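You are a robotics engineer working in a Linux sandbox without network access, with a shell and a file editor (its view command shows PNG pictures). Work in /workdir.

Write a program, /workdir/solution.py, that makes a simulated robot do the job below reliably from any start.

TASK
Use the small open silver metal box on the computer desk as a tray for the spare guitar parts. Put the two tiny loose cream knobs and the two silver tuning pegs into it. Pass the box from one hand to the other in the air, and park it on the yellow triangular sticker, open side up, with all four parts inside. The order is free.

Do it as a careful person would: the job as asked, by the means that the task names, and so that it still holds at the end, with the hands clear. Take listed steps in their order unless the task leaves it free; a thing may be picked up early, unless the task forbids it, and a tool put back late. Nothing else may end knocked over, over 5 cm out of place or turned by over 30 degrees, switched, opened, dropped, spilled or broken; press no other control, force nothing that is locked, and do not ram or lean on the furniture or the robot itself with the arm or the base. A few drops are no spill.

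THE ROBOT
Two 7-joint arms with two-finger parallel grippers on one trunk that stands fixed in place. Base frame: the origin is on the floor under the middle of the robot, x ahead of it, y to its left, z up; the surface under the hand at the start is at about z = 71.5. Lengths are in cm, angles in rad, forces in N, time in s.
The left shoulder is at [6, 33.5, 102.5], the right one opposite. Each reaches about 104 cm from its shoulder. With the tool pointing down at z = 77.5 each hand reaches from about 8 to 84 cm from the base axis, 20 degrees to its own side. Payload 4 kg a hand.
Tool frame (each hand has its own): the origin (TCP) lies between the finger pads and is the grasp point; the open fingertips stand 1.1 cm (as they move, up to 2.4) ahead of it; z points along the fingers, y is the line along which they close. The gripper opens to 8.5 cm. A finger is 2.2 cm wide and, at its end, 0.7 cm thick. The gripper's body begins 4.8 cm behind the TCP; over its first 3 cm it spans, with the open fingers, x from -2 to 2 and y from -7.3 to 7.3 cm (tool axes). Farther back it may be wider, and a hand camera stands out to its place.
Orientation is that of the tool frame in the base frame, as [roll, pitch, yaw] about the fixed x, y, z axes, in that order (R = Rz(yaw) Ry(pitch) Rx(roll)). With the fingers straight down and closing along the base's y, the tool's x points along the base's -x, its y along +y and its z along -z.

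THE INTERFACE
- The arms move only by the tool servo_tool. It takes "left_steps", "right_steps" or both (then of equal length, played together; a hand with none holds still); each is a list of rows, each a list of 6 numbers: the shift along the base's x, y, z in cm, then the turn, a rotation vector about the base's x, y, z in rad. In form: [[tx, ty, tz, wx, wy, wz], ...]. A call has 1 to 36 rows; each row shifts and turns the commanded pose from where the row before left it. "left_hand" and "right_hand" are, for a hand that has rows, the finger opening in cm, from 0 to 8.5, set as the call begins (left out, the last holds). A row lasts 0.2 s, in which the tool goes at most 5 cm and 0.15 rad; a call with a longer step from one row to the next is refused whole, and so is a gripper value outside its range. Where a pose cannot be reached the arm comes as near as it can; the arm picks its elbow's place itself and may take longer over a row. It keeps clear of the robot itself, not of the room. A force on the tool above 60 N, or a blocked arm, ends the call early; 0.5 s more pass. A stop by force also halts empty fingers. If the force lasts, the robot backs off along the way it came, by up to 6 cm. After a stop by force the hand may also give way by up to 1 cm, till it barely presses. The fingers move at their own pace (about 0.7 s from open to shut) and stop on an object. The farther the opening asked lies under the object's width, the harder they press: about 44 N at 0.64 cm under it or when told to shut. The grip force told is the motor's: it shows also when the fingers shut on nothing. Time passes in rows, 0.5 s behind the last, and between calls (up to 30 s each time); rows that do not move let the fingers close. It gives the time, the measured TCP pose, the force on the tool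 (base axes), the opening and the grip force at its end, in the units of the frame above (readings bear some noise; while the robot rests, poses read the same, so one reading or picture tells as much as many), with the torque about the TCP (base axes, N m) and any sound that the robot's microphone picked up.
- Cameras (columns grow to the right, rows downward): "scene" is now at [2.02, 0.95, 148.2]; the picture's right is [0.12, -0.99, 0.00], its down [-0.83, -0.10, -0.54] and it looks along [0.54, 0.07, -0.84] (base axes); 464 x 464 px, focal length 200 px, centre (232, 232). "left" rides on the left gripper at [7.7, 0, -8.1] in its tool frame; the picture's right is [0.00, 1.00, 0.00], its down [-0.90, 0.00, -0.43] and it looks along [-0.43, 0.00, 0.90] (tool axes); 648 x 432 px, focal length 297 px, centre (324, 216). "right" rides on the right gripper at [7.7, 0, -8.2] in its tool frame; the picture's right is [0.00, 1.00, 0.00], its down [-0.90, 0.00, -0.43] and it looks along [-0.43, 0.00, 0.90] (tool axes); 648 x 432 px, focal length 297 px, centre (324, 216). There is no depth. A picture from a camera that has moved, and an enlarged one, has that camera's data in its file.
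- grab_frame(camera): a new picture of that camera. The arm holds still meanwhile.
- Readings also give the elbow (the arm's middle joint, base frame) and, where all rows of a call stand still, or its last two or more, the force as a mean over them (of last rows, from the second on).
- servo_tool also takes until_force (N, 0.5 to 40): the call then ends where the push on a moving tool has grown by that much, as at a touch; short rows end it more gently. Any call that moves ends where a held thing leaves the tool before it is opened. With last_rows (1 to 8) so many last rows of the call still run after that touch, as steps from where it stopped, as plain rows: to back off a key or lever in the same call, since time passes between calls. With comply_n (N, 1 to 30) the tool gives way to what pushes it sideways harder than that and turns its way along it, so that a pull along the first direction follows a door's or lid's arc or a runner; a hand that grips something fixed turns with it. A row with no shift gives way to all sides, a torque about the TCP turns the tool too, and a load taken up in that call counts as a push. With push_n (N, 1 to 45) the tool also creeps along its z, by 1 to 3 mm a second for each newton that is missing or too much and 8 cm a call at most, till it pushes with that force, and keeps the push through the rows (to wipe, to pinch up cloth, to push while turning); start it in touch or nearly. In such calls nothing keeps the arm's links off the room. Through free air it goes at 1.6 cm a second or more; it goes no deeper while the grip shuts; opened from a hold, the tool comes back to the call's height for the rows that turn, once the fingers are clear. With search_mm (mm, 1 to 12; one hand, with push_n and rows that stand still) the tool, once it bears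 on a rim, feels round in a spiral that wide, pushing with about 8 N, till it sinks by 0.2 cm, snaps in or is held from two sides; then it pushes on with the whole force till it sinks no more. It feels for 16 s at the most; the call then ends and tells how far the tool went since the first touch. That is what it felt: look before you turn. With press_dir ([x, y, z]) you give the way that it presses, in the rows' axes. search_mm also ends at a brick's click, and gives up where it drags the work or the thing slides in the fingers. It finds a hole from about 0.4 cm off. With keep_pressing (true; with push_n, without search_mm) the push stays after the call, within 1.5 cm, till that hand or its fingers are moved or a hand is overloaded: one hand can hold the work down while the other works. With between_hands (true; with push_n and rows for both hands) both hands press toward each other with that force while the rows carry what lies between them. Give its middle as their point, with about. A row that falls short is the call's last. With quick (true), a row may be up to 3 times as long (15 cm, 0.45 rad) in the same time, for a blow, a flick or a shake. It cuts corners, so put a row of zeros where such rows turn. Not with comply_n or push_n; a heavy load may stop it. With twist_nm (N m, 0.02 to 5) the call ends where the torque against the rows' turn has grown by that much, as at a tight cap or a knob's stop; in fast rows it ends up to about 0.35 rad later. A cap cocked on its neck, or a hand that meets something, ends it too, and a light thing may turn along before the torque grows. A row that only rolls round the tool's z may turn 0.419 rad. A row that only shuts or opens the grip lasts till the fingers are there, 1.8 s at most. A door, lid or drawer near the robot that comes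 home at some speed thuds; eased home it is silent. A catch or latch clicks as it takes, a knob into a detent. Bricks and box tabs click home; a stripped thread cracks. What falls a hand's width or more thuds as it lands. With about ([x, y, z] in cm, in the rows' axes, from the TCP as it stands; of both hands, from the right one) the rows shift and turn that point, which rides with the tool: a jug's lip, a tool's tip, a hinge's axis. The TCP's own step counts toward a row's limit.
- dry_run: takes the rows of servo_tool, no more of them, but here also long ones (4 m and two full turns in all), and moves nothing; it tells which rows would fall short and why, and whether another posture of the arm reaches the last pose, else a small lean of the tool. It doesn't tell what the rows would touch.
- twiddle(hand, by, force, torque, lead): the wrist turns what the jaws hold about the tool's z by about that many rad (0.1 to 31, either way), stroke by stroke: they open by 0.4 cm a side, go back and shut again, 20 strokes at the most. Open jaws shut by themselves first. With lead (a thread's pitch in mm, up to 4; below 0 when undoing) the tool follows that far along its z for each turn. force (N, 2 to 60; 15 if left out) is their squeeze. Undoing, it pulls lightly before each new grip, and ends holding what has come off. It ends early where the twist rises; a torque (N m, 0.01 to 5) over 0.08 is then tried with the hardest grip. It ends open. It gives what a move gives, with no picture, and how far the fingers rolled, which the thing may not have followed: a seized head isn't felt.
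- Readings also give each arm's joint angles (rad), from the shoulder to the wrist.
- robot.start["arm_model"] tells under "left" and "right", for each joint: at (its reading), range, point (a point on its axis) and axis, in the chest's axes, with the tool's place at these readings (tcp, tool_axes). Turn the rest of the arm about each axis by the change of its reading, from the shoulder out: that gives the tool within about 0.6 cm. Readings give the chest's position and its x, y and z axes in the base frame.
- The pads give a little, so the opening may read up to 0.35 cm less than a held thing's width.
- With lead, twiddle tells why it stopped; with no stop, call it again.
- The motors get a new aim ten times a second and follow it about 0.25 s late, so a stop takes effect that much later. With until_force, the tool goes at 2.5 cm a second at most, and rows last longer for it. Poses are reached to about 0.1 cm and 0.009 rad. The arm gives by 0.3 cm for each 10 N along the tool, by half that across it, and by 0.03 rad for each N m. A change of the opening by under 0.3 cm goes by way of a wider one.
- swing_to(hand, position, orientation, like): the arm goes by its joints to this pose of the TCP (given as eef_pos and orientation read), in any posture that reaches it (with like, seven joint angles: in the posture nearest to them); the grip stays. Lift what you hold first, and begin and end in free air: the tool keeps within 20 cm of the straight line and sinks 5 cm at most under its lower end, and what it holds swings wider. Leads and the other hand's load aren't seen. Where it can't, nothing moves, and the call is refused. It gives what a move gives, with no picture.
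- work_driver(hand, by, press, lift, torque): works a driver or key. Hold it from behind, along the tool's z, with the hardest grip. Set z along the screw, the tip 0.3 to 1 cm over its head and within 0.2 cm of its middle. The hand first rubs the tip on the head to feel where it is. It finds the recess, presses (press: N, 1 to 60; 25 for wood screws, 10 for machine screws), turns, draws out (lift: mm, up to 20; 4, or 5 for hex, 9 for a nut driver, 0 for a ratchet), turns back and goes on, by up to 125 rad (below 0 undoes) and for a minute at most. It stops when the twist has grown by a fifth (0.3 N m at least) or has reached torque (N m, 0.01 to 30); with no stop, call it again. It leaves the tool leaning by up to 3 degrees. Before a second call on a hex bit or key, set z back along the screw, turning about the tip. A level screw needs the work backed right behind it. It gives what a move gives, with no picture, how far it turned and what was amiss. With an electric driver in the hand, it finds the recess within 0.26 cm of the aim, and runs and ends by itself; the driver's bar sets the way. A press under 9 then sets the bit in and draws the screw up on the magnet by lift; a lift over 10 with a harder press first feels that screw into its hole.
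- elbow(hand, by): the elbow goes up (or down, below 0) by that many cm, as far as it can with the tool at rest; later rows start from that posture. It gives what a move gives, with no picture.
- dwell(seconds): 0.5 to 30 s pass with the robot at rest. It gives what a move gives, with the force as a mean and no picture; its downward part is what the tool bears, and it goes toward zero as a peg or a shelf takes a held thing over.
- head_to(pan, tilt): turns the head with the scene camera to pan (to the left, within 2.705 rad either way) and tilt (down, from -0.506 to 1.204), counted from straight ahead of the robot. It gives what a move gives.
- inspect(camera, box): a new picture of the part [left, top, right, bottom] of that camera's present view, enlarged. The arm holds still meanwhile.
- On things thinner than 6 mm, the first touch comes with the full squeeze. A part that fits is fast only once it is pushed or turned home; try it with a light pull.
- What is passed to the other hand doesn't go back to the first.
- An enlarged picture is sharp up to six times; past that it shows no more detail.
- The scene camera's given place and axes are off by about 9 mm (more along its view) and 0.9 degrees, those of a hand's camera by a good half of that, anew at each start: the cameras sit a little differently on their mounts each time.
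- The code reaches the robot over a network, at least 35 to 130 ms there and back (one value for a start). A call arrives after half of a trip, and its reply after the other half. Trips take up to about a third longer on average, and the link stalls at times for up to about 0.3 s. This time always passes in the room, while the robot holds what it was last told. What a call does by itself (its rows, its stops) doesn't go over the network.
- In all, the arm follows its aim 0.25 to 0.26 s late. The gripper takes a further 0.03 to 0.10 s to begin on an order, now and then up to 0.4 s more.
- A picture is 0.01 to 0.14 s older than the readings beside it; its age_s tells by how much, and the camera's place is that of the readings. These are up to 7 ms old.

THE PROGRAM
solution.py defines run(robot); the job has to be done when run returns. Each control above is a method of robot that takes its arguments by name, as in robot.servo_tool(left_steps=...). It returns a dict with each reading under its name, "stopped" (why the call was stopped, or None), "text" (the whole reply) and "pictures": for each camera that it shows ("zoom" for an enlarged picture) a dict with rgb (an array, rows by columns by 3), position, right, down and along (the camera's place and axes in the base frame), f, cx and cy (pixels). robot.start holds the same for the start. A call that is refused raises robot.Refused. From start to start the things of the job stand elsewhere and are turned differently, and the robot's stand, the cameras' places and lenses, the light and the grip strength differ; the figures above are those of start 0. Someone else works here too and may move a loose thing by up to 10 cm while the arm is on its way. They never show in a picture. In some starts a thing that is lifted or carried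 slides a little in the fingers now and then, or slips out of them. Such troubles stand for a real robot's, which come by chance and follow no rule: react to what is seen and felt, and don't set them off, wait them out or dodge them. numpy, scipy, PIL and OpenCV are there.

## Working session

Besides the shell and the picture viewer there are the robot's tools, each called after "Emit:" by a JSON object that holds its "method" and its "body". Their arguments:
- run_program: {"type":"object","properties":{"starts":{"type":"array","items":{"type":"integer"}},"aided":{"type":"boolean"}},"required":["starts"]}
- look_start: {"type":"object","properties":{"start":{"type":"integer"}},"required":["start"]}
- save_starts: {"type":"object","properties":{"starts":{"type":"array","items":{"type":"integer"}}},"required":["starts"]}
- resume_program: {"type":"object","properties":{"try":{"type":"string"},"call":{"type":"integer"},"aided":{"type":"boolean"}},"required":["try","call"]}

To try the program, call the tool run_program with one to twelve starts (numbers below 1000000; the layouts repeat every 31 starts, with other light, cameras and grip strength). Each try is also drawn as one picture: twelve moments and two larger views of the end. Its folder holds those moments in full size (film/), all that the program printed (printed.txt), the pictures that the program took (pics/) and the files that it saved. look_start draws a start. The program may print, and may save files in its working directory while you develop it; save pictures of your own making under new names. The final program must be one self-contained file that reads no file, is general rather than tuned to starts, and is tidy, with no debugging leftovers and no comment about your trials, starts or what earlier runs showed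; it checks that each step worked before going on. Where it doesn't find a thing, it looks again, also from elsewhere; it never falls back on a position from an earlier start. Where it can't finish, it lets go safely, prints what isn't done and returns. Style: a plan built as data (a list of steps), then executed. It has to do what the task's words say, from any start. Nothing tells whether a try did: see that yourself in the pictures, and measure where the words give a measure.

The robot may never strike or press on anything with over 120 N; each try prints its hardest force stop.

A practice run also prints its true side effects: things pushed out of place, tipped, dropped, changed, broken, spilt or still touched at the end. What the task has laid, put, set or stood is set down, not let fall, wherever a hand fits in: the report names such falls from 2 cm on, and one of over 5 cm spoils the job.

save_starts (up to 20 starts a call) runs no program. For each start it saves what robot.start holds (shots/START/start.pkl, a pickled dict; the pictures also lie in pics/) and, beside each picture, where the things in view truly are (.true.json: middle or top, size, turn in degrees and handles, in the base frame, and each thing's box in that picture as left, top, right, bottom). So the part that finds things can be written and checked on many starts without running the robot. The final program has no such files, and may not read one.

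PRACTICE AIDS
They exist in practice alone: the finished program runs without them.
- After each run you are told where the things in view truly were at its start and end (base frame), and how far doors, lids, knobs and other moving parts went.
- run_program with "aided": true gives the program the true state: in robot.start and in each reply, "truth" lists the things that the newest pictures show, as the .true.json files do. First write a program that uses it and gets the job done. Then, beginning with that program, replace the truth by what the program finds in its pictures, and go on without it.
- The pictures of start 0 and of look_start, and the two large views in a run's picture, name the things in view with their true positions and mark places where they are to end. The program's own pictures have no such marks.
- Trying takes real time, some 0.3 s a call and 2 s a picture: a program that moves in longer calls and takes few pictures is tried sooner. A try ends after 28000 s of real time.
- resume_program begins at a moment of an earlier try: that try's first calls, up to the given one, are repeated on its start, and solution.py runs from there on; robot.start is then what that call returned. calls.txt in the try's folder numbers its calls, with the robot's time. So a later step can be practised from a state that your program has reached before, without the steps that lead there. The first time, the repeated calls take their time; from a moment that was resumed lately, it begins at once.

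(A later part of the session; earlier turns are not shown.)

```bash
cd /workdir && wc -l src/* && cat src/10_head* src/20_world* src/40_grasps*
```

```text
    98 src/10_head.py
   324 src/20_world.py
    73 src/40_grasps.py
   178 src/45_paths.py
   235 src/50_body.py
   241 src/60_planner.py
   141 src/62_views.py
   124 src/63_fit.py
    95 src/64_find.py
   257 src/65_look.py
   276 src/80_job.py
  2042 total
"""Pass the metal box from hand to hand, park it on the sticker and fill it with the guitar parts.

Lengths are in cm. Poses are 4 x 4 matrices in the base frame. The desk frame has its origin on the
front left corner of the desk top, with x away from the robot and z up.
"""
import copy
import itertools
from collections import Counter
from dataclasses import dataclass, field
from typing import Callable

import cv2
import numpy as np
from scipy import ndimage
from scipy.optimize import least_squares, minimize
from scipy.spatial.transform import Rotation

HANDS = ("left", "right")
OTHER = {"left": "right", "right": "left"}
UP = np.array([0.0, 0.0, 1.0])


class Trouble(Exception):
    """A step did not work; it may be tried again."""


# ---------------------------------------------------------------- poses

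def pose(position=(0, 0, 0), axes=None):
    matrix = np.eye(4)
    matrix[:3, 3] = position
    if axes is not None:
        matrix[:3, :3] = axes
    return matrix


def about_z(degrees):
    return Rotation.from_euler("z", degrees, degrees=True).as_matrix()


def aim(azimuth, tilt, flipped=False):
    """Tool axes with the fingers leaning `tilt` degrees towards `azimuth` and closing level.

    The hand camera is on the lower side, or on the upper side when flipped.
    """
    a, t = np.radians([azimuth, tilt])
    z = np.array([np.sin(t) * np.cos(a), np.sin(t) * np.sin(a), -np.cos(t)])
    y = np.array([-np.sin(a), np.cos(a), 0.0]) * (-1 if flipped else 1)
    return np.column_stack([np.cross(y, z), y, z])


def carry(frames, points):
    """Points given in a frame (or in each of several frames), in the outer frame."""
    points = np.asarray(points, float)
    if frames.ndim == 2:
        return points @ frames[:3, :3].T + frames[:3, 3]
    return points @ frames[:, :3, :3].transpose(0, 2, 1) + frames[:, None, :3, 3]


def shifted(frames, shift):
    moved = np.array(frames, float)
    moved[..., :3, 3] += shift
    return moved


def backed(frames, distance):
    """Tool poses drawn back along their fingers."""
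    return shifted(frames, -distance * frames[..., :3, 2])


def along(a, b, count):
    """Poses with the axes of a, evenly spaced from its place to that of b."""
    return np.array([shifted(a, share * (b[:3, 3] - a[:3, 3])) for share in np.linspace(0, 1, count)])


def gap(a, b):
    """The shift and the turn (a rotation vector) from pose a to pose b."""
    return b[:3, 3] - a[:3, 3], Rotation.from_matrix(b[:3, :3] @ a[:3, :3].T).as_rotvec()


def close(a, b, distance, angle):
    shift, turn = gap(a, b)
    return np.linalg.norm(shift) < distance and np.linalg.norm(turn) < angle


def unit(vectors):
    return vectors / np.maximum(np.linalg.norm(vectors, axis=-1, keepdims=True), 1e-9)


def heading(vector):
    return np.degrees(np.arctan2(vector[1], vector[0]))


def lean(frame):
    """How far a frame's z is from upright, in degrees."""
    return np.degrees(np.arccos(np.clip(frame[2, 2], -1, 1)))


# ---------------------------------------------------------------- shapes

@dataclass
class Solid:
    """A box, or an upright cylinder, swollen by `pad`."""
    frame: np.ndarray
    half: tuple
    pad: float = 0.0
    round: bool = False

    def within(self, frame):
        return Solid(frame @ self.frame, self.half, self.pad, self.round)


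def block(xs, ys, zs, rounding=0.0):
    spans = np.array([xs, ys, zs], float)
    return Solid(pose(spans.mean(1)), tuple(np.diff(spans)[:, 0] / 2 - rounding), rounding)


def drum(x, y, zs, radius, rounding=0.0):
    half = np.array([radius, radius, (zs[1] - zs[0]) / 2]) - rounding
    return Solid(pose((x, y, np.mean(zs))), tuple(half), rounding, round=True)


def rod(a, b, radius):
    a, b = np.array(a, float), np.array(b, float)
    axes = Rotation.align_vectors([b - a], [UP])[0].as_matrix()
    return Solid(pose((a + b) / 2, axes), (0, 0, np.linalg.norm(b - a) / 2), radius)


class Obstacles:
    """Signed distances to a set of solids."""

    def __init__(self, solids):
        self.solids = list(solids)
        inverse = np.linalg.inv([s.frame for s in self.solids]).astype(np.float32)
        self.axes = inverse[:, :3, :3].transpose(1, 0, 2)
        self.origin = inverse[:, :3, 3].T[:, :, None]
        self.half = np.float32([s.half for s in self.solids]).T[:, :, None]
        self.pad = np.float32([s.pad for s in self.solids])[:, None]
        self.round = np.array([s.round for s in self.solids])

    def distance(self, points):
        flat = np.asarray(points, np.float32).reshape(-1, 3)
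        nearest = np.empty(len(flat), np.float32)
        for i in range(0, len(flat), 2000):
            local = np.abs(self.axes @ flat[i:i + 2000].T + self.origin)
            local[0, self.round] = np.hypot(local[0, self.round], local[1, self.round])
            local -= self.half
            local[1, self.round] = -1e3
            outside = np.sqrt((np.maximum(local, 0) ** 2).sum(0))
            nearest[i:i + 2000] = (outside + np.minimum(local.max(0), 0) - self.pad).min(0)
        return nearest.reshape(np.shape(points)[:-1])

    def clearance(self, frames, balls):
        """The least gap of balls (rows of x, y, z, radius) that ride on each of the frames."""
        return (self.distance(carry(frames, balls[:, :3])) - balls[:, 3]).min(-1)

    def hide(self, points, eye):
        """Which of the points cannot be seen from the eye."""
        ways, lengths = unit(eye - points), np.linalg.norm(eye - points, axis=-1)
        gone, hidden = np.full(lengths.shape, 0.3), np.zeros(lengths.shape, bool)
        for _ in range(40):
            going = ~hidden & (gone < lengths - 4)
            if not going.any():
                break
            room = self.distance(points[going] + gone[going, None] * ways[going])
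            hidden[going] = room < 0.05
            gone[going] += np.maximum(room, 0.4)
        return hidden


# The furniture, in the desk frame. The monitor frame lies under the front of the square screen.
DESK_DEPTH, DESK_WIDTH, DESK_HEIGHT = 50.0, 94.0, 71.5
RISER_TOP, FOOT_TOP = 8.5, 9.9
STAND_FOOT = (8.0, -79.7, 8.0)
MONITOR = pose((26.4, -83.4, 0), about_z(-36))
DESK_TOP = block((0, DESK_DEPTH), (-DESK_WIDTH, 0), (-30, 0))
RISER = block((20.5, 52), (-93.5, -56.3), (6.5, RISER_TOP))
MONITOR_FOOT = block((-4.3, 12), (5.8, 23.8), (RISER_TOP, FOOT_TOP)).within(MONITOR)
KEYBOARD = block((-0.7, 21), (-23, 23), (0, 3.0)).within(pose((18.2, -33.3, 0), about_z(1.8)))
SUPPORTS = [DESK_TOP, drum(*STAND_FOOT[:2], (0, 1.3), STAND_FOOT[2]), KEYBOARD, RISER, MONITOR_FOOT]
FURNITURE = SUPPORTS + [
    drum(22.5, -58.5, (0, 7), 1.6),                                     # riser leg
    drum(26, -66, (0, 4), 3),                                           # what lies under the riser
    block((-5.5, -4.3), (8.5, 21), (RISER_TOP, 9.3)).within(MONITOR),   # pen
    block((-0.2, 5), (-3, 33.3), (14.7, 45.2)).within(MONITOR),         # square screen
    block((3, 7), (10, 20), (FOOT_TOP, 15)).within(MONITOR),            # its neck
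    block((-6, 8), (18, 26), (27.5, 46.5)).within(MONITOR),             # headphones
    block((37.5, 44), (-54.5, -12), (0, 32.5)),                         # wide screen
    drum(27.2, -90.5, (RISER_TOP, 19), 3.2),                            # can
    drum(33, -87.5, (RISER_TOP, 15), 2.8),                              # cup
    block((-3, 3.5), (-80, -77.5), (-6, 4)),                            # clamp
    rod((8, -79.7, 0), (8, -79.7, 32), 1.7),                            # stand
    rod((6.5, -79.7, 32.4), (9.5, -79.7, 32.4), 2.6),                   # hinge
    rod((9, -79.7, 32.4), (9, -47.8, 16.5), 1.3),                       # boom
    rod((9, -60.5, 23), (12, -59.7, 23.5), 1.2),                        # its thumb screw
    rod((9, -47.5, 16.5), (8.4, -45.5, 11), 1.0),                       # microphone clip
    rod((8.2, -42.6, 11.4), (8.2, -38.2, 27.9), 2.8),                   # microphone
    rod((8.3, -43.5, 9), (8.3, -46.5, 5.3), 0.4),                       # loop hanging from it
    block((-120, 70), (9, 90), (-70, 7)),                               # bench on the left
    block((8, 70), (15, 90), (7, 19)),                                  # things on it
    block((3, 70), (-160, -96), (-70, 24)),                             # stack on the right
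    block((53, 70), (-160, 90), (-70, 150)),                            # wall
]
CLEAR_GROUND = [block((6, 14), (-66, -6), (-1, 0)), block((23, 31), (-78, -61), (RISER_TOP - 1, RISER_TOP))]
TRUNK = [
    block((-14, 18.5), (-44, 44), (80, 89.6)),
    rod((-2, 0, 0), (-2, 0, 140), 5),
    rod((0, 0, 146), (0, 0, 152), 9),
    rod((6, 33, 90), (6, 33, 101), 5),
    rod((6, -33, 90), (6, -33, 101), 5),
]

# The things of the job. Each frame lies under the thing's middle, with x along its length.
BOX_LENGTH, BOX_WIDTH, BOX_HEIGHT, WALL, FLOOR = 12.0, 6.6, 3.6, 0.25, 0.4


def box_walls(thickness):
    x, y, heights = BOX_LENGTH / 2 - WALL, BOX_WIDTH / 2 - WALL, (0, BOX_HEIGHT)
    return ([block((-x - WALL, x + WALL), sorted((s * y, s * (y + thickness))), heights) for s in (-1, 1)]
            + [block(sorted((s * x, s * (x + thickness))), (-y - WALL, y + WALL), heights) for s in (-1, 1)])


SHAPES = {
    "box": box_walls(WALL) + [block((-BOX_LENGTH / 2, BOX_LENGTH / 2), (-BOX_WIDTH / 2, BOX_WIDTH / 2), (0, FLOOR))],
    "knob": [drum(0, 0, (0, 0.33), 0.75), drum(0, 0, (0.5, 1.8), 0.54, 0.17)],
    "peg": [block((-2.08, 0.1), (-0.78, 0.78), (0, 0.95), 0.12),    # body
            block((1.0, 2.13), (-0.87, 0.87), (0, 1.73), 0.3),      # button
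            rod((-1.93, 0, 1.38), (1.0, 0, 1.38), 0.24),            # shaft
            rod((-1.0, 0, 1.6), (-1.0, 0, 2.71), 0.28)],            # post
}


def ring(count):
    angles = np.linspace(0, 2 * np.pi, count, endpoint=False)
    return np.column_stack([np.cos(angles), np.sin(angles)])


def outline_points(solid):
    """The corners of a block, or points round both ends of a drum, without the swelling."""
    signs = [(*xy, z) for xy in (ring(16) if solid.round else itertools.product((-1, 1), repeat=2)) for z in (-1, 1)]
    return carry(solid.frame, np.unique(np.array(signs) * solid.half, axis=0))


@dataclass(eq=False)
class Thing:
    kind: str
    frame: np.ndarray
    views: list = field(default_factory=list)       # the pictures that show it where it now is

    @property
    def place(self):
        return self.frame[:3, 3]

    def solids(self):
        return [s.within(self.frame) for s in SHAPES[self.kind]]

    def balls(self):
        """Balls (rows of x, y, z, radius) that span the thing, in its own frame."""
        if self.kind == "box":
            steps = np.linspace(-1, 1, 5)
            return np.array([(x * BOX_LENGTH / 2, y * BOX_WIDTH / 2, z, 0)
                             for x in steps for y in steps[::2] for z in (0, BOX_HEIGHT)])
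        return np.array([(*point, s.pad) for s in SHAPES[self.kind] for point in outline_points(s)[::3 if s.round else 1]])

    def bottom(self):
        balls = self.balls()
        return (carry(self.frame, balls[:, :3])[:, 2] - balls[:, 3]).min()


# ---------------------------------------------------------------- the hand and the arm

PAD_HALF, PAD_THICK = 1.1, 0.65
HAND_BODY = np.array([
    (0, 0, -27, 5.8), (0, 0, -23, 5.2), (0, 0, -19, 4.7), (0, 0, -16, 4.5), (0, 0, -13.5, 4.4), (0, 0, -11.3, 4.2),
    (0, 1.8, -7.4, 2.7), (0, -1.8, -7.4, 2.7), (-4.1, 0, -9.7, 2.4), (-4.1, 0, -11.6, 2.4),
    (8.3, 0.6, -10.1, 2.2), (8.3, -0.6, -10.1, 2.2), (5.5, 0, -11.5, 1.3),
    (5.8, 2.7, -15.5, 3.1), (5.8, 0, -15.5, 3.1), (5.8, -2.7, -15.5, 3.1)])


def tip_reach(opening):
    """How far the fingertips stand ahead of the TCP."""
    return np.interp(opening, (0, 1.5, 3.5, 5, 6.6, 7.6, 8.5), (2.4, 2.4, 2.3, 2.1, 1.75, 1.45, 1.1))


def finger_balls(opening, fine=True):
    """Both fingers with their links, as balls in the tool frame."""
    tip, inner = tip_reach(opening), opening / 2
    across = np.linspace(-PAD_HALF, PAD_HALF, 5 if fine else 2)
    balls = [(x, inner + y, tip - back, 0) for x in across
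             for y, backs in ((0, (0, 0.6, 1.2, 1.9, 2.7)), (PAD_THICK, (0,)), (2 * PAD_THICK, (0.7, 1.3, 2, 2.7, 3.4)))
             for back in (backs if fine else backs[:1])]
    knuckle = np.array([inner + 2.45, tip - 4.9])
    elbow = np.array([np.interp(opening, (0, 3.5, 8.5), (5.6, 6.0, 6.3)), np.interp(opening, (0, 8.5), (-7, -9))])
    for x in (-0.9, 0, 0.9):
        balls += [(x, *(knuckle + share * (elbow - knuckle)), 0.85) for share in (0, 0.25, 0.5, 0.75, 1)]
        balls += [(1.45 * x, inner + 0.8, tip - 4.5, 0.75), (1.45 * x, inner / 2 + 1.0, tip / 2 - 6.3, 0.8)]
    balls = np.array(balls)
    return np.vstack([balls, balls * (1, -1, 1, 1)])


def hand_balls(opening, fine=True):
    return np.vstack([HAND_BODY, finger_balls(opening, fine)])


class Arm:
    """Kinematics of one arm, from the model that the robot tells."""
    LINKS = ((1, 3, np.linspace(0.45, 0.85, 3), 6.5), (3, 5, np.zeros(1), 8.0),
             (3, 5, np.linspace(0.2, 0.8, 4), 5.8), (3, 5, np.ones(1), 6.5))

    def __init__(self, start, hand):
        model = start["arm_model"][hand]
        chest = pose(start["chest position"], np.array(start["chest axes"]).T)
        self.rest = np.array(model["at"])
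        self.low, self.high = np.array(model["range"]).T
        self.points = carry(chest, model["point"])
        self.axes = unit(np.array(model["axis"]) @ chest[:3, :3].T)
        self.tool = chest @ pose(model["tcp"], Rotation.from_matrix(np.array(model["tool_axes"]).T).as_matrix())
        self.cross = np.array([np.cross(np.eye(3), axis) for axis in self.axes])
        tool, points, axes = (v[0] for v in self.forward(np.zeros(7)))
        self.shoulder, self.straight = points[1], tool[:3, :3]
        self.upper, self.lower = points[3, 2] - points[1, 2], points[5, 2] - points[3, 2]
        self.wrist = tool[2, 3] - points[5, 2]
        self.signs = np.sign(axes.sum(1))

    def forward(self, joints):
        """Tool poses, and a point and the direction of each joint axis, for rows of joint angles."""
        turn = (np.atleast_2d(joints) - self.rest)[:, :, None, None]
        spins = np.eye(3) + np.sin(turn) * self.cross + (1 - np.cos(turn)) * (self.cross @ self.cross)
        link = np.tile(np.eye(4), (len(turn), 1, 1))
        points, axes = np.empty((2, len(turn), 7, 3))
        for j in range(7):
            points[:, j] = link[:, :3, :3] @ self.points[j] + link[:, :3, 3]
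            axes[:, j] = link[:, :3, :3] @ self.axes[j]
            link[:, :3, :3] = link[:, :3, :3] @ spins[:, j]
            link[:, :3, 3] = points[:, j] - link[:, :3, :3] @ self.points[j]
        return link @ self.tool, points, axes

    def follow(self, joints, targets, rounds=6):
        """The joint angles nearest to the given ones that reach the targets, and whether they do."""
        joints = np.array(np.atleast_2d(joints), float)
        for _ in range(rounds):
            tools, points, axes = self.forward(joints)
            turn = Rotation.from_matrix(targets[..., :3, :3] @ tools[:, :3, :3].transpose(0, 2, 1)).as_rotvec()
            error = np.hstack([(targets[..., :3, 3] - tools[:, :3, 3]) / 30, turn])
            rates = np.concatenate([np.cross(axes, tools[:, None, :3, 3] - points) / 30, axes], 2)
            step = rates @ np.linalg.solve(rates.transpose(0, 2, 1) @ rates + 2e-4 * np.eye(6), error[..., None])
            joints += step[..., 0] * np.minimum(1, 0.3 / (np.abs(step).max(1) + 1e-9))
        return joints, np.linalg.norm(error, axis=1) < 2e-3

    def slack(self, joints):
        """How far the joints are from their ends, the elbow from being stretched."""
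        low = self.low + (0, 0, 0, 0.15, 0, 0, 0)
        return np.minimum(joints - low, self.high - joints).min(-1)

    def reaches(self, targets):
        span = np.linalg.norm(targets[..., :3, 3] - self.wrist * targets[..., :3, 2] - self.shoulder, axis=-1)
        return (span > 27) & (span < self.upper + self.lower - 0.6)

    def postures(self, target):
        """Joint angles that reach a tool pose, for a range of elbow places and both ways of the wrist."""
        if not self.reaches(target):
            return np.empty((0, 7))
        line = target[:3, 3] - self.wrist * target[:3, 2] - self.shoulder
        span = np.linalg.norm(line)
        line = line / span
        along = (self.upper ** 2 - self.lower ** 2 + span ** 2) / (2 * span)
        side = unit(np.cross(line, UP))
        swivel = np.radians(np.arange(-100, 101, 12.5))[:, None]
        elbow = along * line + np.sqrt(self.upper ** 2 - along ** 2) * (
            np.cos(swivel) * np.cross(side, line) + np.sin(swivel) * side)
        upper, lower = unit(elbow), unit(span * line - elbow)
        hinge = unit(np.cross(upper, lower))
        upper_axes, lower_axes = (np.stack([np.cross(hinge, v), hinge, v], 2) for v in (upper, lower))
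        hand_axes = lower_axes.transpose(0, 2, 1) @ target[:3, :3] @ self.straight.T
        bend = np.arccos((upper * lower).sum(1))[:, None]
        joints = np.vstack([np.hstack([self.ball_joint(upper_axes, self.signs[1]), bend, self.ball_joint(hand_axes, way)])
                            for way in (1, -1)]) * self.signs
        joints = joints[self.slack(joints) > -0.05]
        if not len(joints):
            return joints
        joints, reached = self.follow(joints, target)
        return joints[reached & (self.slack(joints) > 0.08)]

    @staticmethod
    def ball_joint(axes, way):
        """The turns about z, y and z that give these axes."""
        return np.column_stack([np.arctan2(way * axes[:, 1, 2], way * axes[:, 0, 2]),
                                way * np.arccos(np.clip(axes[:, 2, 2], -1, 1)),
                                np.arctan2(way * axes[:, 2, 1], -way * axes[:, 2, 0])])

    def link_balls(self, points):
        """Centres and radii of balls that cover the upper arm and the forearm."""
        centres = [points[:, None, a] + shares[:, None] * (points[:, None, b] - points[:, None, a])
                   for a, b, shares, _ in self.LINKS]
        return np.concatenate(centres, 1), np.concatenate([np.full(len(s), r) for _, _, s, r in self.LINKS])

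    def gaps(self, joints, balls, obstacles):
        """The tool poses, and the gaps to the obstacles of the links and of balls that ride on the tool."""
        tools, points, _ = self.forward(joints)
        centres, radii = self.link_balls(points)
        return tools, obstacles.distance(centres) - radii, obstacles.distance(carry(tools, balls[:, :3])) - balls[:, 3]

    def clearance(self, joints, balls, obstacles):
        return np.hstack(self.gaps(joints, balls, obstacles)[1:]).min(1)

    def solids(self, joints, opening):
        """The arm and its hand as an obstacle to the other one."""
        (tool,), (points,), _ = self.forward(joints)
        return [rod(points[1], points[3], 6), rod(points[3], points[5], 5.5)] + hand_solids(tool, opening)


def hand_solids(tool, opening):
    tip, inner = tip_reach(opening), opening / 2
    parts = [rod((0, 0, -31), (0, 0, -24), 5.5), drum(0, 0, (-24, -10), 4.0),
             block((-2.1, 2.1), (-7.4, 7.4), (-10, -5.5)), block((-2, 2), (-inner - 4, inner + 4), (-5.5, tip - 4)),
             block((-5.6, 0), (-1.8, 1.8), (-12.6, -8.2)), block((0, 10), (-1.7, 1.7), (-12.5, -8.2)),
             block((0, 8), (-4.8, 4.8), (-18.2, -13))]
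    parts += [block((-PAD_HALF, PAD_HALF), sorted((s * inner, s * (inner + 2 * PAD_THICK))), (tip - 4, tip))
              for s in (-1, 1)]
    return [part.within(tool) for part in parts]


# ---------------------------------------------------------------- ways to hold things

@dataclass
class Grip:
    """Where the pads meet a thing, in its frame. Without an axis they close across its z from any side."""
    point: tuple
    axis: tuple
    width: float
    opening: float
    depth: float        # how far the pads' lowest corner goes below the point
    cost: float = 0.0
    offsets: tuple = (0.0,)


GRIPS = {
    "knob": [Grip((0, 0, 1.2), None, 1.1, opening, 0.65, cost, (0, -0.3, 0.3, -0.55, 0.55))
             for opening, cost in ((3.0, 0), (2.2, 0.5))],
    "peg": [Grip((-1.0, 0, 2.45), None, 0.6, 2.6, 0.55),            # post
            Grip((-1.1, 0, 0.7), (0, 1, 0), 1.6, 3.6, 0.45, 1.0),   # body
            Grip((1.55, 0, 0.87), (0, 1, 0), 1.75, 3.6, 0.6, 1.2),  # button
            Grip((1.55, 0, 0.87), (0, 0, 1), 1.75, 3.6, 0.6, 1.2),
            Grip((0, 0, 0.75), (1, 0, 0), 4.3, 6.0, 0.5, 2.0)],     # both ends
    "box": [Grip((x, 0, 2.4), (0, 1, 0), BOX_WIDTH, 8.5, 1.3, 0.1 * abs(x)) for x in (-4.2, -3, 0, 3, 4.2)]
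    + [Grip((s * (BOX_LENGTH - WALL) / 2, 0, 2.5), (1, 0, 0), WALL, 2.6, 1.1, 2.0) for s in (-1, 1)]
    + [Grip((x, s * (BOX_WIDTH - WALL) / 2, 2.5), (0, 1, 0), WALL, 2.6, 1.1, 2.5)
       for x in (-3, 0, 3) for s in (-1, 1)],
}
TILTS = (0, 10, 20, 28, 35, 42, 48, 54, 60, 66)


@dataclass
class Grasp:
    tool: np.ndarray
    grip: Grip
    cost: float


def tool_for(point, azimuth, tilt, flipped, width, depth, offset=0.0):
    """The tool pose that puts the middle of the pads' level chord on a point, `depth` over their lowest corner."""
    axes = aim(azimuth, tilt, flipped)
    t = np.radians(max(tilt, 0.01))
    ahead = about_z(azimuth)[:, 0]
    front = min(depth / np.tan(t), (2 * PAD_HALF - depth * np.sin(t)) / np.cos(t))
    corner = point - depth * UP + (offset - (front - depth * np.tan(t)) / 2) * ahead
    tip = corner + PAD_HALF * (np.cos(t) * ahead + np.sin(t) * UP)
    return pose(tip - tip_reach(width) * axes[:, 2], axes)


def grasps_of(thing):
    """For each grip that suits the way the thing lies, its grasps from all sides."""
    axes = thing.frame[:3, :3]
    ground = thing.bottom()
    for grip in GRIPS[thing.kind]:
        if grip.axis is None and abs(axes[2, 2]) > 0.9:
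            azimuths = np.arange(0, 360, 10)
        else:
            closing = unit(np.cross(UP, axes[:, 2])) if grip.axis is None else axes @ grip.axis
            if abs(closing[2]) > 0.35:
                continue
            azimuths = heading(closing) + np.array([-90, 90])
        point = carry(thing.frame, grip.point)
        depth = min(grip.depth, point[2] - ground - 0.25)
        yield grip, [Grasp(tool_for(point, azimuth, tilt, flipped, grip.width, depth, offset), grip,
                           grip.cost + (tilt / 40) ** 2 + 0.3 * flipped + 4 * offset ** 2 + abs(offset))
                     for azimuth, tilt, flipped, offset
                     in itertools.product(azimuths, TILTS, (False, True), grip.offsets)]


def shortfall(clearance, wanted):
    """A cost that grows from 0 to 1 as a clearance shrinks from what is wanted to nothing."""
    return np.maximum(1 - clearance / wanted, 0) ** 2
```

```bash
cd /workdir && cat src/45_paths* src/50_body*
```

```text
# ---------------------------------------------------------------- ways through the room

class PathFinder:
    """Finds a way through joint space that keeps an arm clear, and what it carries low over clear ground."""
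    SWEEP = np.array([60, 70, 45, 50, 25, 33, 10.0])    # cm that the hand moves for a radian of each joint

    def __init__(self, arm, balls, obstacles, desk, load, random):
        self.arm, self.balls, self.obstacles, self.desk, self.load, self.random = arm, balls, obstacles, desk, load, random
        self.ground = Obstacles([solid.within(desk) for solid in CLEAR_GROUND])
        self.ends = self.at_ends = self.margin = None

    def plan(self, start, goal):
        """The postures to swing through."""
        self.ends = np.array([start, goal])
        self.at_ends = self.arm.clearance(self.ends, self.balls, self.obstacles)
        ways = []
        for sketch in [[start, goal]] + [[start, via, goal] for via in self.low_passes()] + [None] * 3:
            if sketch is None and ways:
                break
            self.margin = 1.8
            path = sketch or self.search(start, goal)
            self.margin = 1.2
            if path:
                relaxed, cost = self.relax(path)
                if all(map(self.free, relaxed, relaxed[1:])):
                    ways.append((cost, relaxed))
                elif sketch is None:
                    ways.append((np.inf, np.vstack([self.line(a, b, 6)[:-1] for a, b in zip(path, path[1:])] + [goal])))
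        if not ways:
            raise Trouble("no free way for the arm")
        return self.corners(min(ways, key=lambda way: way[0])[1], 7 if self.load else 60)[1:]

    def room(self, joints):
        """Positive where the arm keeps its margin, which shrinks towards ends that are tighter themselves."""
        near_ends = (self.at_ends - 0.2 * abs(self.at_ends) - 0.15 + 0.06 * self.length(joints[:, None], self.ends)).min(1)
        return self.arm.clearance(joints, self.balls, self.obstacles) - np.minimum(self.margin, near_ends)

    def strain(self, joints):
        tools, links, gaps = self.arm.gaps(joints, self.balls, self.obstacles)
        pressure = np.hstack([shortfall(links, 5.5), shortfall(gaps, np.where(self.balls[:, 3] > 0, 3.6, 3.0))])
        total = 25 * np.linalg.norm(pressure, axis=1) + 3 * shortfall(self.arm.slack(joints), 0.3)
        if self.load:
            away = self.ground.distance(carry(tools, [self.load.frame[:3, 3]]))[:, 0]
            total += 1.0 * np.hypot(np.maximum(away - 2.5, 0), 1)
            if self.load.thing.kind == "box":
                total += 300 * (1 - tools[:, 2, :3] @ self.load.up)
        return total

    def low_passes(self):
        """Postures half way along a long carry that hold the load just over the front strip of the desk."""
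        ends = carry(np.linalg.inv(self.desk), self.arm.forward(self.ends)[0][:, :3, 3])
        if not self.load or self.load.thing.kind == "box" or np.linalg.norm(ends[1] - ends[0]) < 25:
            return []
        passes = []
        for x in (2, 9, 15):
            place = carry(self.desk, (x, ends[:, 1].mean(), 6))
            joints = np.vstack([self.arm.postures(pose(place, aim(azimuth, tilt)))
                                for azimuth in range(0, 360, 30) for tilt in (-15, 0, 15, 35)])
            if len(joints):
                costs = 10 * self.strain(joints) + 0.003 * (self.length(joints[:, None], self.ends) ** 2).sum(1)
                passes.append((costs.min(), joints[np.argmin(costs)]))
        return [joints for _, joints in sorted(passes, key=lambda option: option[0])[:2]]

    def length(self, a, b):
        return np.linalg.norm((a - b) * self.SWEEP, axis=-1)

    def line(self, a, b, step=1.2):
        return np.linspace(a, b, int(self.length(a, b) / step) + 2)

    def free(self, a, b):
        line = self.line(a, b)
        return all(self.room(part).min() > 0 for part in (line[3::7], line) if len(part))

    def extend(self, tree, goal, limit):
        """Grows a tree of (joints, parent) towards a goal; tells whether it grew and whether it arrived."""
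        near = int(np.argmin(self.length(np.array([node for node, _ in tree]), goal)))
        line = self.line(tree[near][0], goal)
        count = 1
        while count < min(len(line), limit):
            blocked = self.room(line[count:count + 10]) <= 0
            count += int(np.argmax(blocked)) if blocked.any() else len(blocked)
            if blocked.any():
                break
        if count > 2 or count == len(line):
            tree.append((line[count - 1], near))
        return count > 2 or count == len(line), count == len(line)

    def search(self, start, goal, rounds=600):
        if self.free(start, goal):
            return [start, goal]
        trees = [[(start, None)], [(goal, None)]]
        for i in range(rounds):
            spread = self.random.choice((0.15, 0.3, 0.6)) * (1 + 2 * i / rounds)
            sample = start + self.random.uniform(-0.1, 1.1) * (goal - start) + self.random.normal(0, spread, 7)
            sample = np.clip(sample, self.arm.low + 0.1, self.arm.high - 0.1)
            mine, other = trees[i % 2], trees[1 - i % 2]
            if self.extend(mine, sample, 21)[0] and self.extend(other, mine[-1][0], np.inf)[1]:
                return self.shorten(self.branch(trees[0])[::-1] + self.branch(trees[1])[1:])
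        return None

    @staticmethod
    def branch(tree):
        nodes, index = [], len(tree) - 1
        while index is not None:
            node, index = tree[index]
            nodes.append(node)
        return nodes

    def shorten(self, path):
        for i in range(60):
            if len(path) > 2:
                a, b = sorted(self.random.choice(len(path) - 1, 2, replace=False))
                cut = [path[k] + self.random.uniform() * (path[k + 1] - path[k]) for k in (a, b)]
                if self.free(*cut):
                    path = path[:a + 1] + cut + path[b + 1:]
            if i % 20 == 19:
                kept = [0]
                while kept[-1] < len(path) - 1:
                    later = range(len(path) - 1, kept[-1] + 1, -1)
                    kept.append(next((k for k in later if self.free(path[kept[-1]], path[k])), kept[-1] + 1))
                path = [path[k] for k in kept]
        return path

    def spaced(self, path, step):
        marks = np.r_[0, np.cumsum(self.length(np.array(path[1:]), np.array(path[:-1])))]
        even = np.linspace(0, marks[-1], int(np.clip(marks[-1] / step, 3, 50)) + 1)
        return np.column_stack([np.interp(even, marks, column) for column in np.transpose(path)])

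    def relax(self, path):
        """Lets a path settle like an elastic band to the least strain along its length; tells that cost too."""
        probes = np.vstack([np.zeros(7), 0.05 * np.eye(7)])

        def cost(flat):
            nodes = np.vstack([band[0], flat.reshape(-1, 7), band[-1]])
            steps = np.diff(nodes, axis=0)
            lengths = np.linalg.norm(steps, axis=1, keepdims=True) + 1e-6
            middles = (nodes[1:] + nodes[:-1])[:, None] / 2
            strains = 1 + self.strain(((middles + probes) / self.SWEEP).reshape(-1, 7)).reshape(-1, 8)
            push = lengths * (strains[:, 1:] - strains[:, :1]) / 0.05 / 2
            pull = steps * (strains[:, :1] / lengths + 2 * stiffness)
            slope = push[1:] + push[:-1] + pull[:-1] - pull[1:]
            return (strains[:, :1] * lengths + stiffness * lengths ** 2).sum(), slope.ravel()

        last, stiffness = np.inf, 0.15
        for _ in range(10):
            band = self.spaced(path, 6) * self.SWEEP
            low = np.maximum(band[1:-1] - 5, (self.arm.low + 0.1) * self.SWEEP).ravel()
            high = np.minimum(band[1:-1] + 5, (self.arm.high - 0.1) * self.SWEEP).ravel()
            result = minimize(cost, band[1:-1].ravel(), jac=True, method="L-BFGS-B", options={"maxfun": 10},
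                              bounds=np.column_stack([low, np.maximum(low, high)]))
            path = np.vstack([band[0], result.x.reshape(-1, 7), band[-1]]) / self.SWEEP
            if result.fun > 0.97 * last:
                break
            last = result.fun
        return path, result.fun

    def corners(self, path, stride):
        """Fewer postures for the same way, between which the tool goes `stride` at most, nearly straight."""
        path = np.array(path)
        track = self.arm.forward(path)[0][:, :3, 3]

        def direct(i, k):
            line = self.line(path[i], path[k])
            places = self.arm.forward(line)[0][:, :3, 3]
            return (self.length(path[i:k, None], line).min(1).max() < 3 and np.abs(path[k] - path[i]).max() < 2
                    and np.linalg.norm(track[k] - track[i]) < stride
                    and np.linalg.norm(places - np.linspace(track[i], track[k], len(line)), axis=1).max() < 10
                    and places[:, 2].min() > min(track[i, 2], track[k, 2]) - 2 and self.free(path[i], path[k]))

        kept = [0]
        while kept[-1] < len(path) - 1:
            end = kept[-1] + 1
            while end < len(path) - 1 and direct(kept[-1], end + 1):
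                end += 1
            kept.append(end)
        return path[kept]


# ---------------------------------------------------------------- moving

@dataclass
class Load:
    """A held thing: its frame and what was up as it lay, both in tool axes, and its width in the fingers."""
    thing: Thing
    frame: np.ndarray
    up: np.ndarray
    grip: Grip
    width: float

    @classmethod
    def taken(cls, thing, tool, grip):
        return cls(thing, np.linalg.inv(tool) @ thing.frame, tool[2, :3], grip, grip.width)

    def balls(self):
        balls = self.thing.balls()
        return np.column_stack([carry(self.frame, balls[:, :3]), balls[:, 3]])


@dataclass
class Routes:
    """The postures from which an arm can follow a chain of straight moves, and where each one ends."""
    first: np.ndarray
    last: np.ndarray
    cost: np.ndarray

    def __len__(self):
        return len(self.cost)

    def costs_from(self, joints):
        return self.cost + np.linalg.norm((self.first - np.asarray(joints)[..., None, :]) * JOINT_COST, axis=-1)

    def best(self, joints, then=None):
        """The best first posture when coming from `joints`, with an eye on the routes that follow."""
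        costs = self.costs_from(joints)
        if then is not None:
            costs = costs + 2 * then.costs_from(self.last).min(1)
        return self.first[np.argmin(costs)]


JOINT_COST = np.array([1, 1.2, 0.8, 1, 0.7, 0.8, 0.6])
STRAY = 12.0        # how far a thing may go when it is moved or falls
REST = {"left": (26, 47, 112), "right": (26, -47, 114)}


class Body:
    """The robot, what it holds, what it knows to stand around it, and its collision-free moves."""

    def __init__(self, robot):
        self.robot, self.state = robot, robot.start
        self.arms = {hand: Arm(robot.start, hand) for hand in HANDS}
        self.loads = dict.fromkeys(HANDS)
        self.desk = self.sticker = None
        self.doubt = 0.0        # how far the furniture may be from where it is believed to be
        self.things = []
        self.contents = []      # the parts in the box, in its frame; they are not among the things
        self.lost = []          # things as they were last believed to be, before they went missing
        self.random = np.random.default_rng(0)

    def call(self, control, **arguments):
        try:
            reply = getattr(self.robot, control)(**arguments)
        except self.robot.Refused as refusal:
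            raise Trouble(f"{control} was refused: {refusal}") from None
        if "left_eef_pos" in reply:
            self.state = reply
        return reply

    def tool(self, hand):
        axes = Rotation.from_euler("xyz", self.state[f"{hand}_orientation"]).as_matrix()
        return pose(self.state[f"{hand}_eef_pos"], axes)

    def joints(self, hand):
        return np.array(self.state[f"{hand}_joint angles"])

    def opening(self, hand):
        return float(np.clip(self.state[f"{hand}_width"], 0, 8.5))

    # What is in the way.

    def furniture(self):
        return [Solid(self.desk @ s.frame, s.half, s.pad + self.doubt, s.round) for s in FURNITURE]

    def held(self):
        """The things in the hands, at their present places."""
        for hand, load in self.loads.items():
            if load:
                load.thing.frame = self.tool(hand) @ load.frame
        return [load.thing for load in self.loads.values() if load]

    def loose(self, but=()):
        """The things that lie about. A missing box may be anywhere round its last place."""
        solids = [s for thing in self.things if thing not in [*but, *self.held()] for s in thing.solids()]
        if not self.known("box"):
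            heights = self.desk[2, 3] + np.array([0, BOX_HEIGHT])
            solids += [drum(*box.place[:2], heights, STRAY + BOX_LENGTH / 2) for box in self.missing("box")[:1]]
        return solids

    def known(self, kind):
        return [thing for thing in self.things if thing.kind == kind]

    def missing(self, kind):
        return [thing for thing in reversed(self.lost) if thing.kind == kind]

    def stowed(self, box):
        return [Thing(part.kind, box.frame @ part.frame) for part in self.contents]

    def stow(self, part, box):
        self.things.remove(part)
        part.frame = np.linalg.inv(box.frame) @ part.frame
        self.contents.append(part)

    def lose(self, thing):
        self.things.remove(thing)
        self.lost.append(thing)

    def other_arm(self, hand):
        other = OTHER[hand]
        solids = self.arms[other].solids(self.joints(other), self.opening(other))
        load = self.loads[other]
        return solids + (Thing(load.thing.kind, self.tool(other) @ load.frame).solids() if load else [])

    def obstacles(self, hand):
        return Obstacles(self.furniture() + TRUNK + self.loose() + self.other_arm(hand))

    def balls(self, hand):
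        balls, load = hand_balls(self.opening(hand), fine=False), self.loads[hand]
        return np.vstack([balls, load.balls()]) if load else balls

    def routes(self, hand, poses, beside=()):
        """The postures from which straight moves through these poses keep the arm's links clear."""
        arm = self.arms[hand]
        first = arm.postures(poses[0]) if arm.reaches(np.array(poses)).all() else np.empty((0, 7))
        if not len(first):
            return Routes(first, first, np.empty(0))
        obstacles = Obstacles(self.furniture() + TRUNK + list(beside))
        joints, good = first, np.ones(len(first), bool)
        slack, room = np.full((2, len(first)), np.inf)
        for target in poses:
            joints, reached = arm.follow(joints, target)
            tools, points, _ = arm.forward(joints)
            centres, radii = arm.link_balls(points)
            room = np.minimum(room, (obstacles.distance(centres) - radii).min(1))
            slack = np.minimum(slack, arm.slack(joints))
            good &= reached
        good &= (room > 0.7) & (slack > 0.08) & (obstacles.clearance(np.array(poses), HAND_BODY).min() > 0.2)
        cost = 3 * shortfall(room, 5) + 3 * shortfall(slack, 0.45) + (np.maximum(140 - points[:, 3, 2], 0) / 25) ** 2
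        return Routes(first[good], joints[good], cost[good])

    # Moves.

    def check_loads(self, reply):
        if "left the tool" in (reply["stopped"] or ""):
            self.call("dwell", seconds=1)
        for hand, load in self.loads.items():
            if load and self.opening(hand) < load.width - max(0.35 * load.width, 0.12):
                self.held()
                self.loads[hand] = None
                if load.thing not in self.held():
                    self.lose(load.thing)
                raise Trouble(f"the {load.thing.kind} slipped out of the {hand} hand")

    def line(self, hand, target, step=1.5, touch=None):
        """A straight move. With `touch` (N) it ends at a contact and tells whether there was one."""
        shift, turn = gap(self.tool(hand), target)
        rows = int(min(max(np.linalg.norm(shift) / step, np.linalg.norm(turn) / 0.06) + 1, 36))
        guard = {"until_force": touch} if touch else {}
        reply = self.call("servo_tool", **{f"{hand}_steps": [(np.r_[shift, turn] / rows).tolist()] * rows}, **guard)
        self.check_loads(reply)
        if reply["stopped"] and touch:
            return True
        if not close(self.tool(hand), target, 0.8, 0.08):
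            raise Trouble(f"the {hand} hand fell short of its aim ({reply['stopped']})")
        return False

    def feel(self, hand, target, step, touch):
        """A straight move that ends at a lasting contact; tells how far short of the target it ended."""
        short = np.inf
        for _ in range(3):
            touched = self.line(hand, target, step, touch)
            before, short = short, np.linalg.norm(gap(self.tool(hand), target)[0])
            if not touched or short < 0.45 or before - short < 0.35:
                break
        return short

    def fingers(self, hand, opening):
        if abs(opening - self.opening(hand)) > 0.15:
            self.call("servo_tool", **{f"{hand}_steps": [[0.0] * 6] * 2, f"{hand}_hand": float(np.clip(opening, 0, 8.5))})

    def swing(self, hand, joints, halvings=3):
        """A move by the joints. If it is refused, it is made in halves, and the shortest piece as a guarded line."""
        (tool,), _, _ = self.arms[hand].forward(joints)
        try:
            reply = self.call("swing_to", hand=hand, position=tool[:3, 3].tolist(), like=joints.tolist(),
                              orientation=Rotation.from_matrix(tool[:3, :3]).as_euler("xyz").tolist())
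        except Trouble:
            if halvings:
                self.swing(hand, (self.joints(hand) + joints) / 2, halvings - 1)
                self.swing(hand, joints, halvings - 1)
            elif self.feel(hand, tool, step=1.0, touch=6) > 1.5:
                raise
            return
        self.check_loads(reply)
        if not close(self.tool(hand), tool, 1.5, 0.15):
            raise Trouble(f"the {hand} arm did not arrive ({reply['stopped']})")

    def travel(self, hand, goal):
        """Takes the arm to a posture round everything that is known; with a load, slowly and low over clear ground."""
        start, load = self.joints(hand), self.loads[hand]
        if np.abs(goal - start).max() > 0.01:
            finder = PathFinder(self.arms[hand], self.balls(hand), self.obstacles(hand), self.desk, load, self.random)
            for joints in finder.plan(start, goal):
                self.swing(hand, joints)

    def rise(self, hand, height):
        """Takes a hand straight up, as far towards a height over the desk as there is room."""
        tool = self.tool(hand)
        track = along(tool, shifted(tool, max(self.desk[2, 3] + height - tool[2, 3], 0) * UP), 9)
        room = Obstacles(self.furniture() + self.other_arm(hand)).clearance(track, self.balls(hand))
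        free = np.logical_and.accumulate((room >= min(room[0], 1)) & self.arms[hand].reaches(track))
        if free.any() and track[free][-1, 2, 3] > tool[2, 3] + 0.5:
            self.line(hand, track[free][-1])

    def at_rest(self, hand):
        return np.linalg.norm(self.tool(hand)[:3, 3] - REST[hand]) < 2

    def rest(self, hand):
        """Takes an empty hand out of the way, to the robot's own side."""
        if not self.at_rest(hand) and not self.loads[hand]:
            options = [self.routes(hand, [pose(REST[hand], aim(azimuth, 0))]) for azimuth in range(0, 360, 60)]
            routes = min(filter(len, options), key=lambda option: option.costs_from(self.joints(hand)).min())
            self.travel(hand, routes.best(self.joints(hand)))
```

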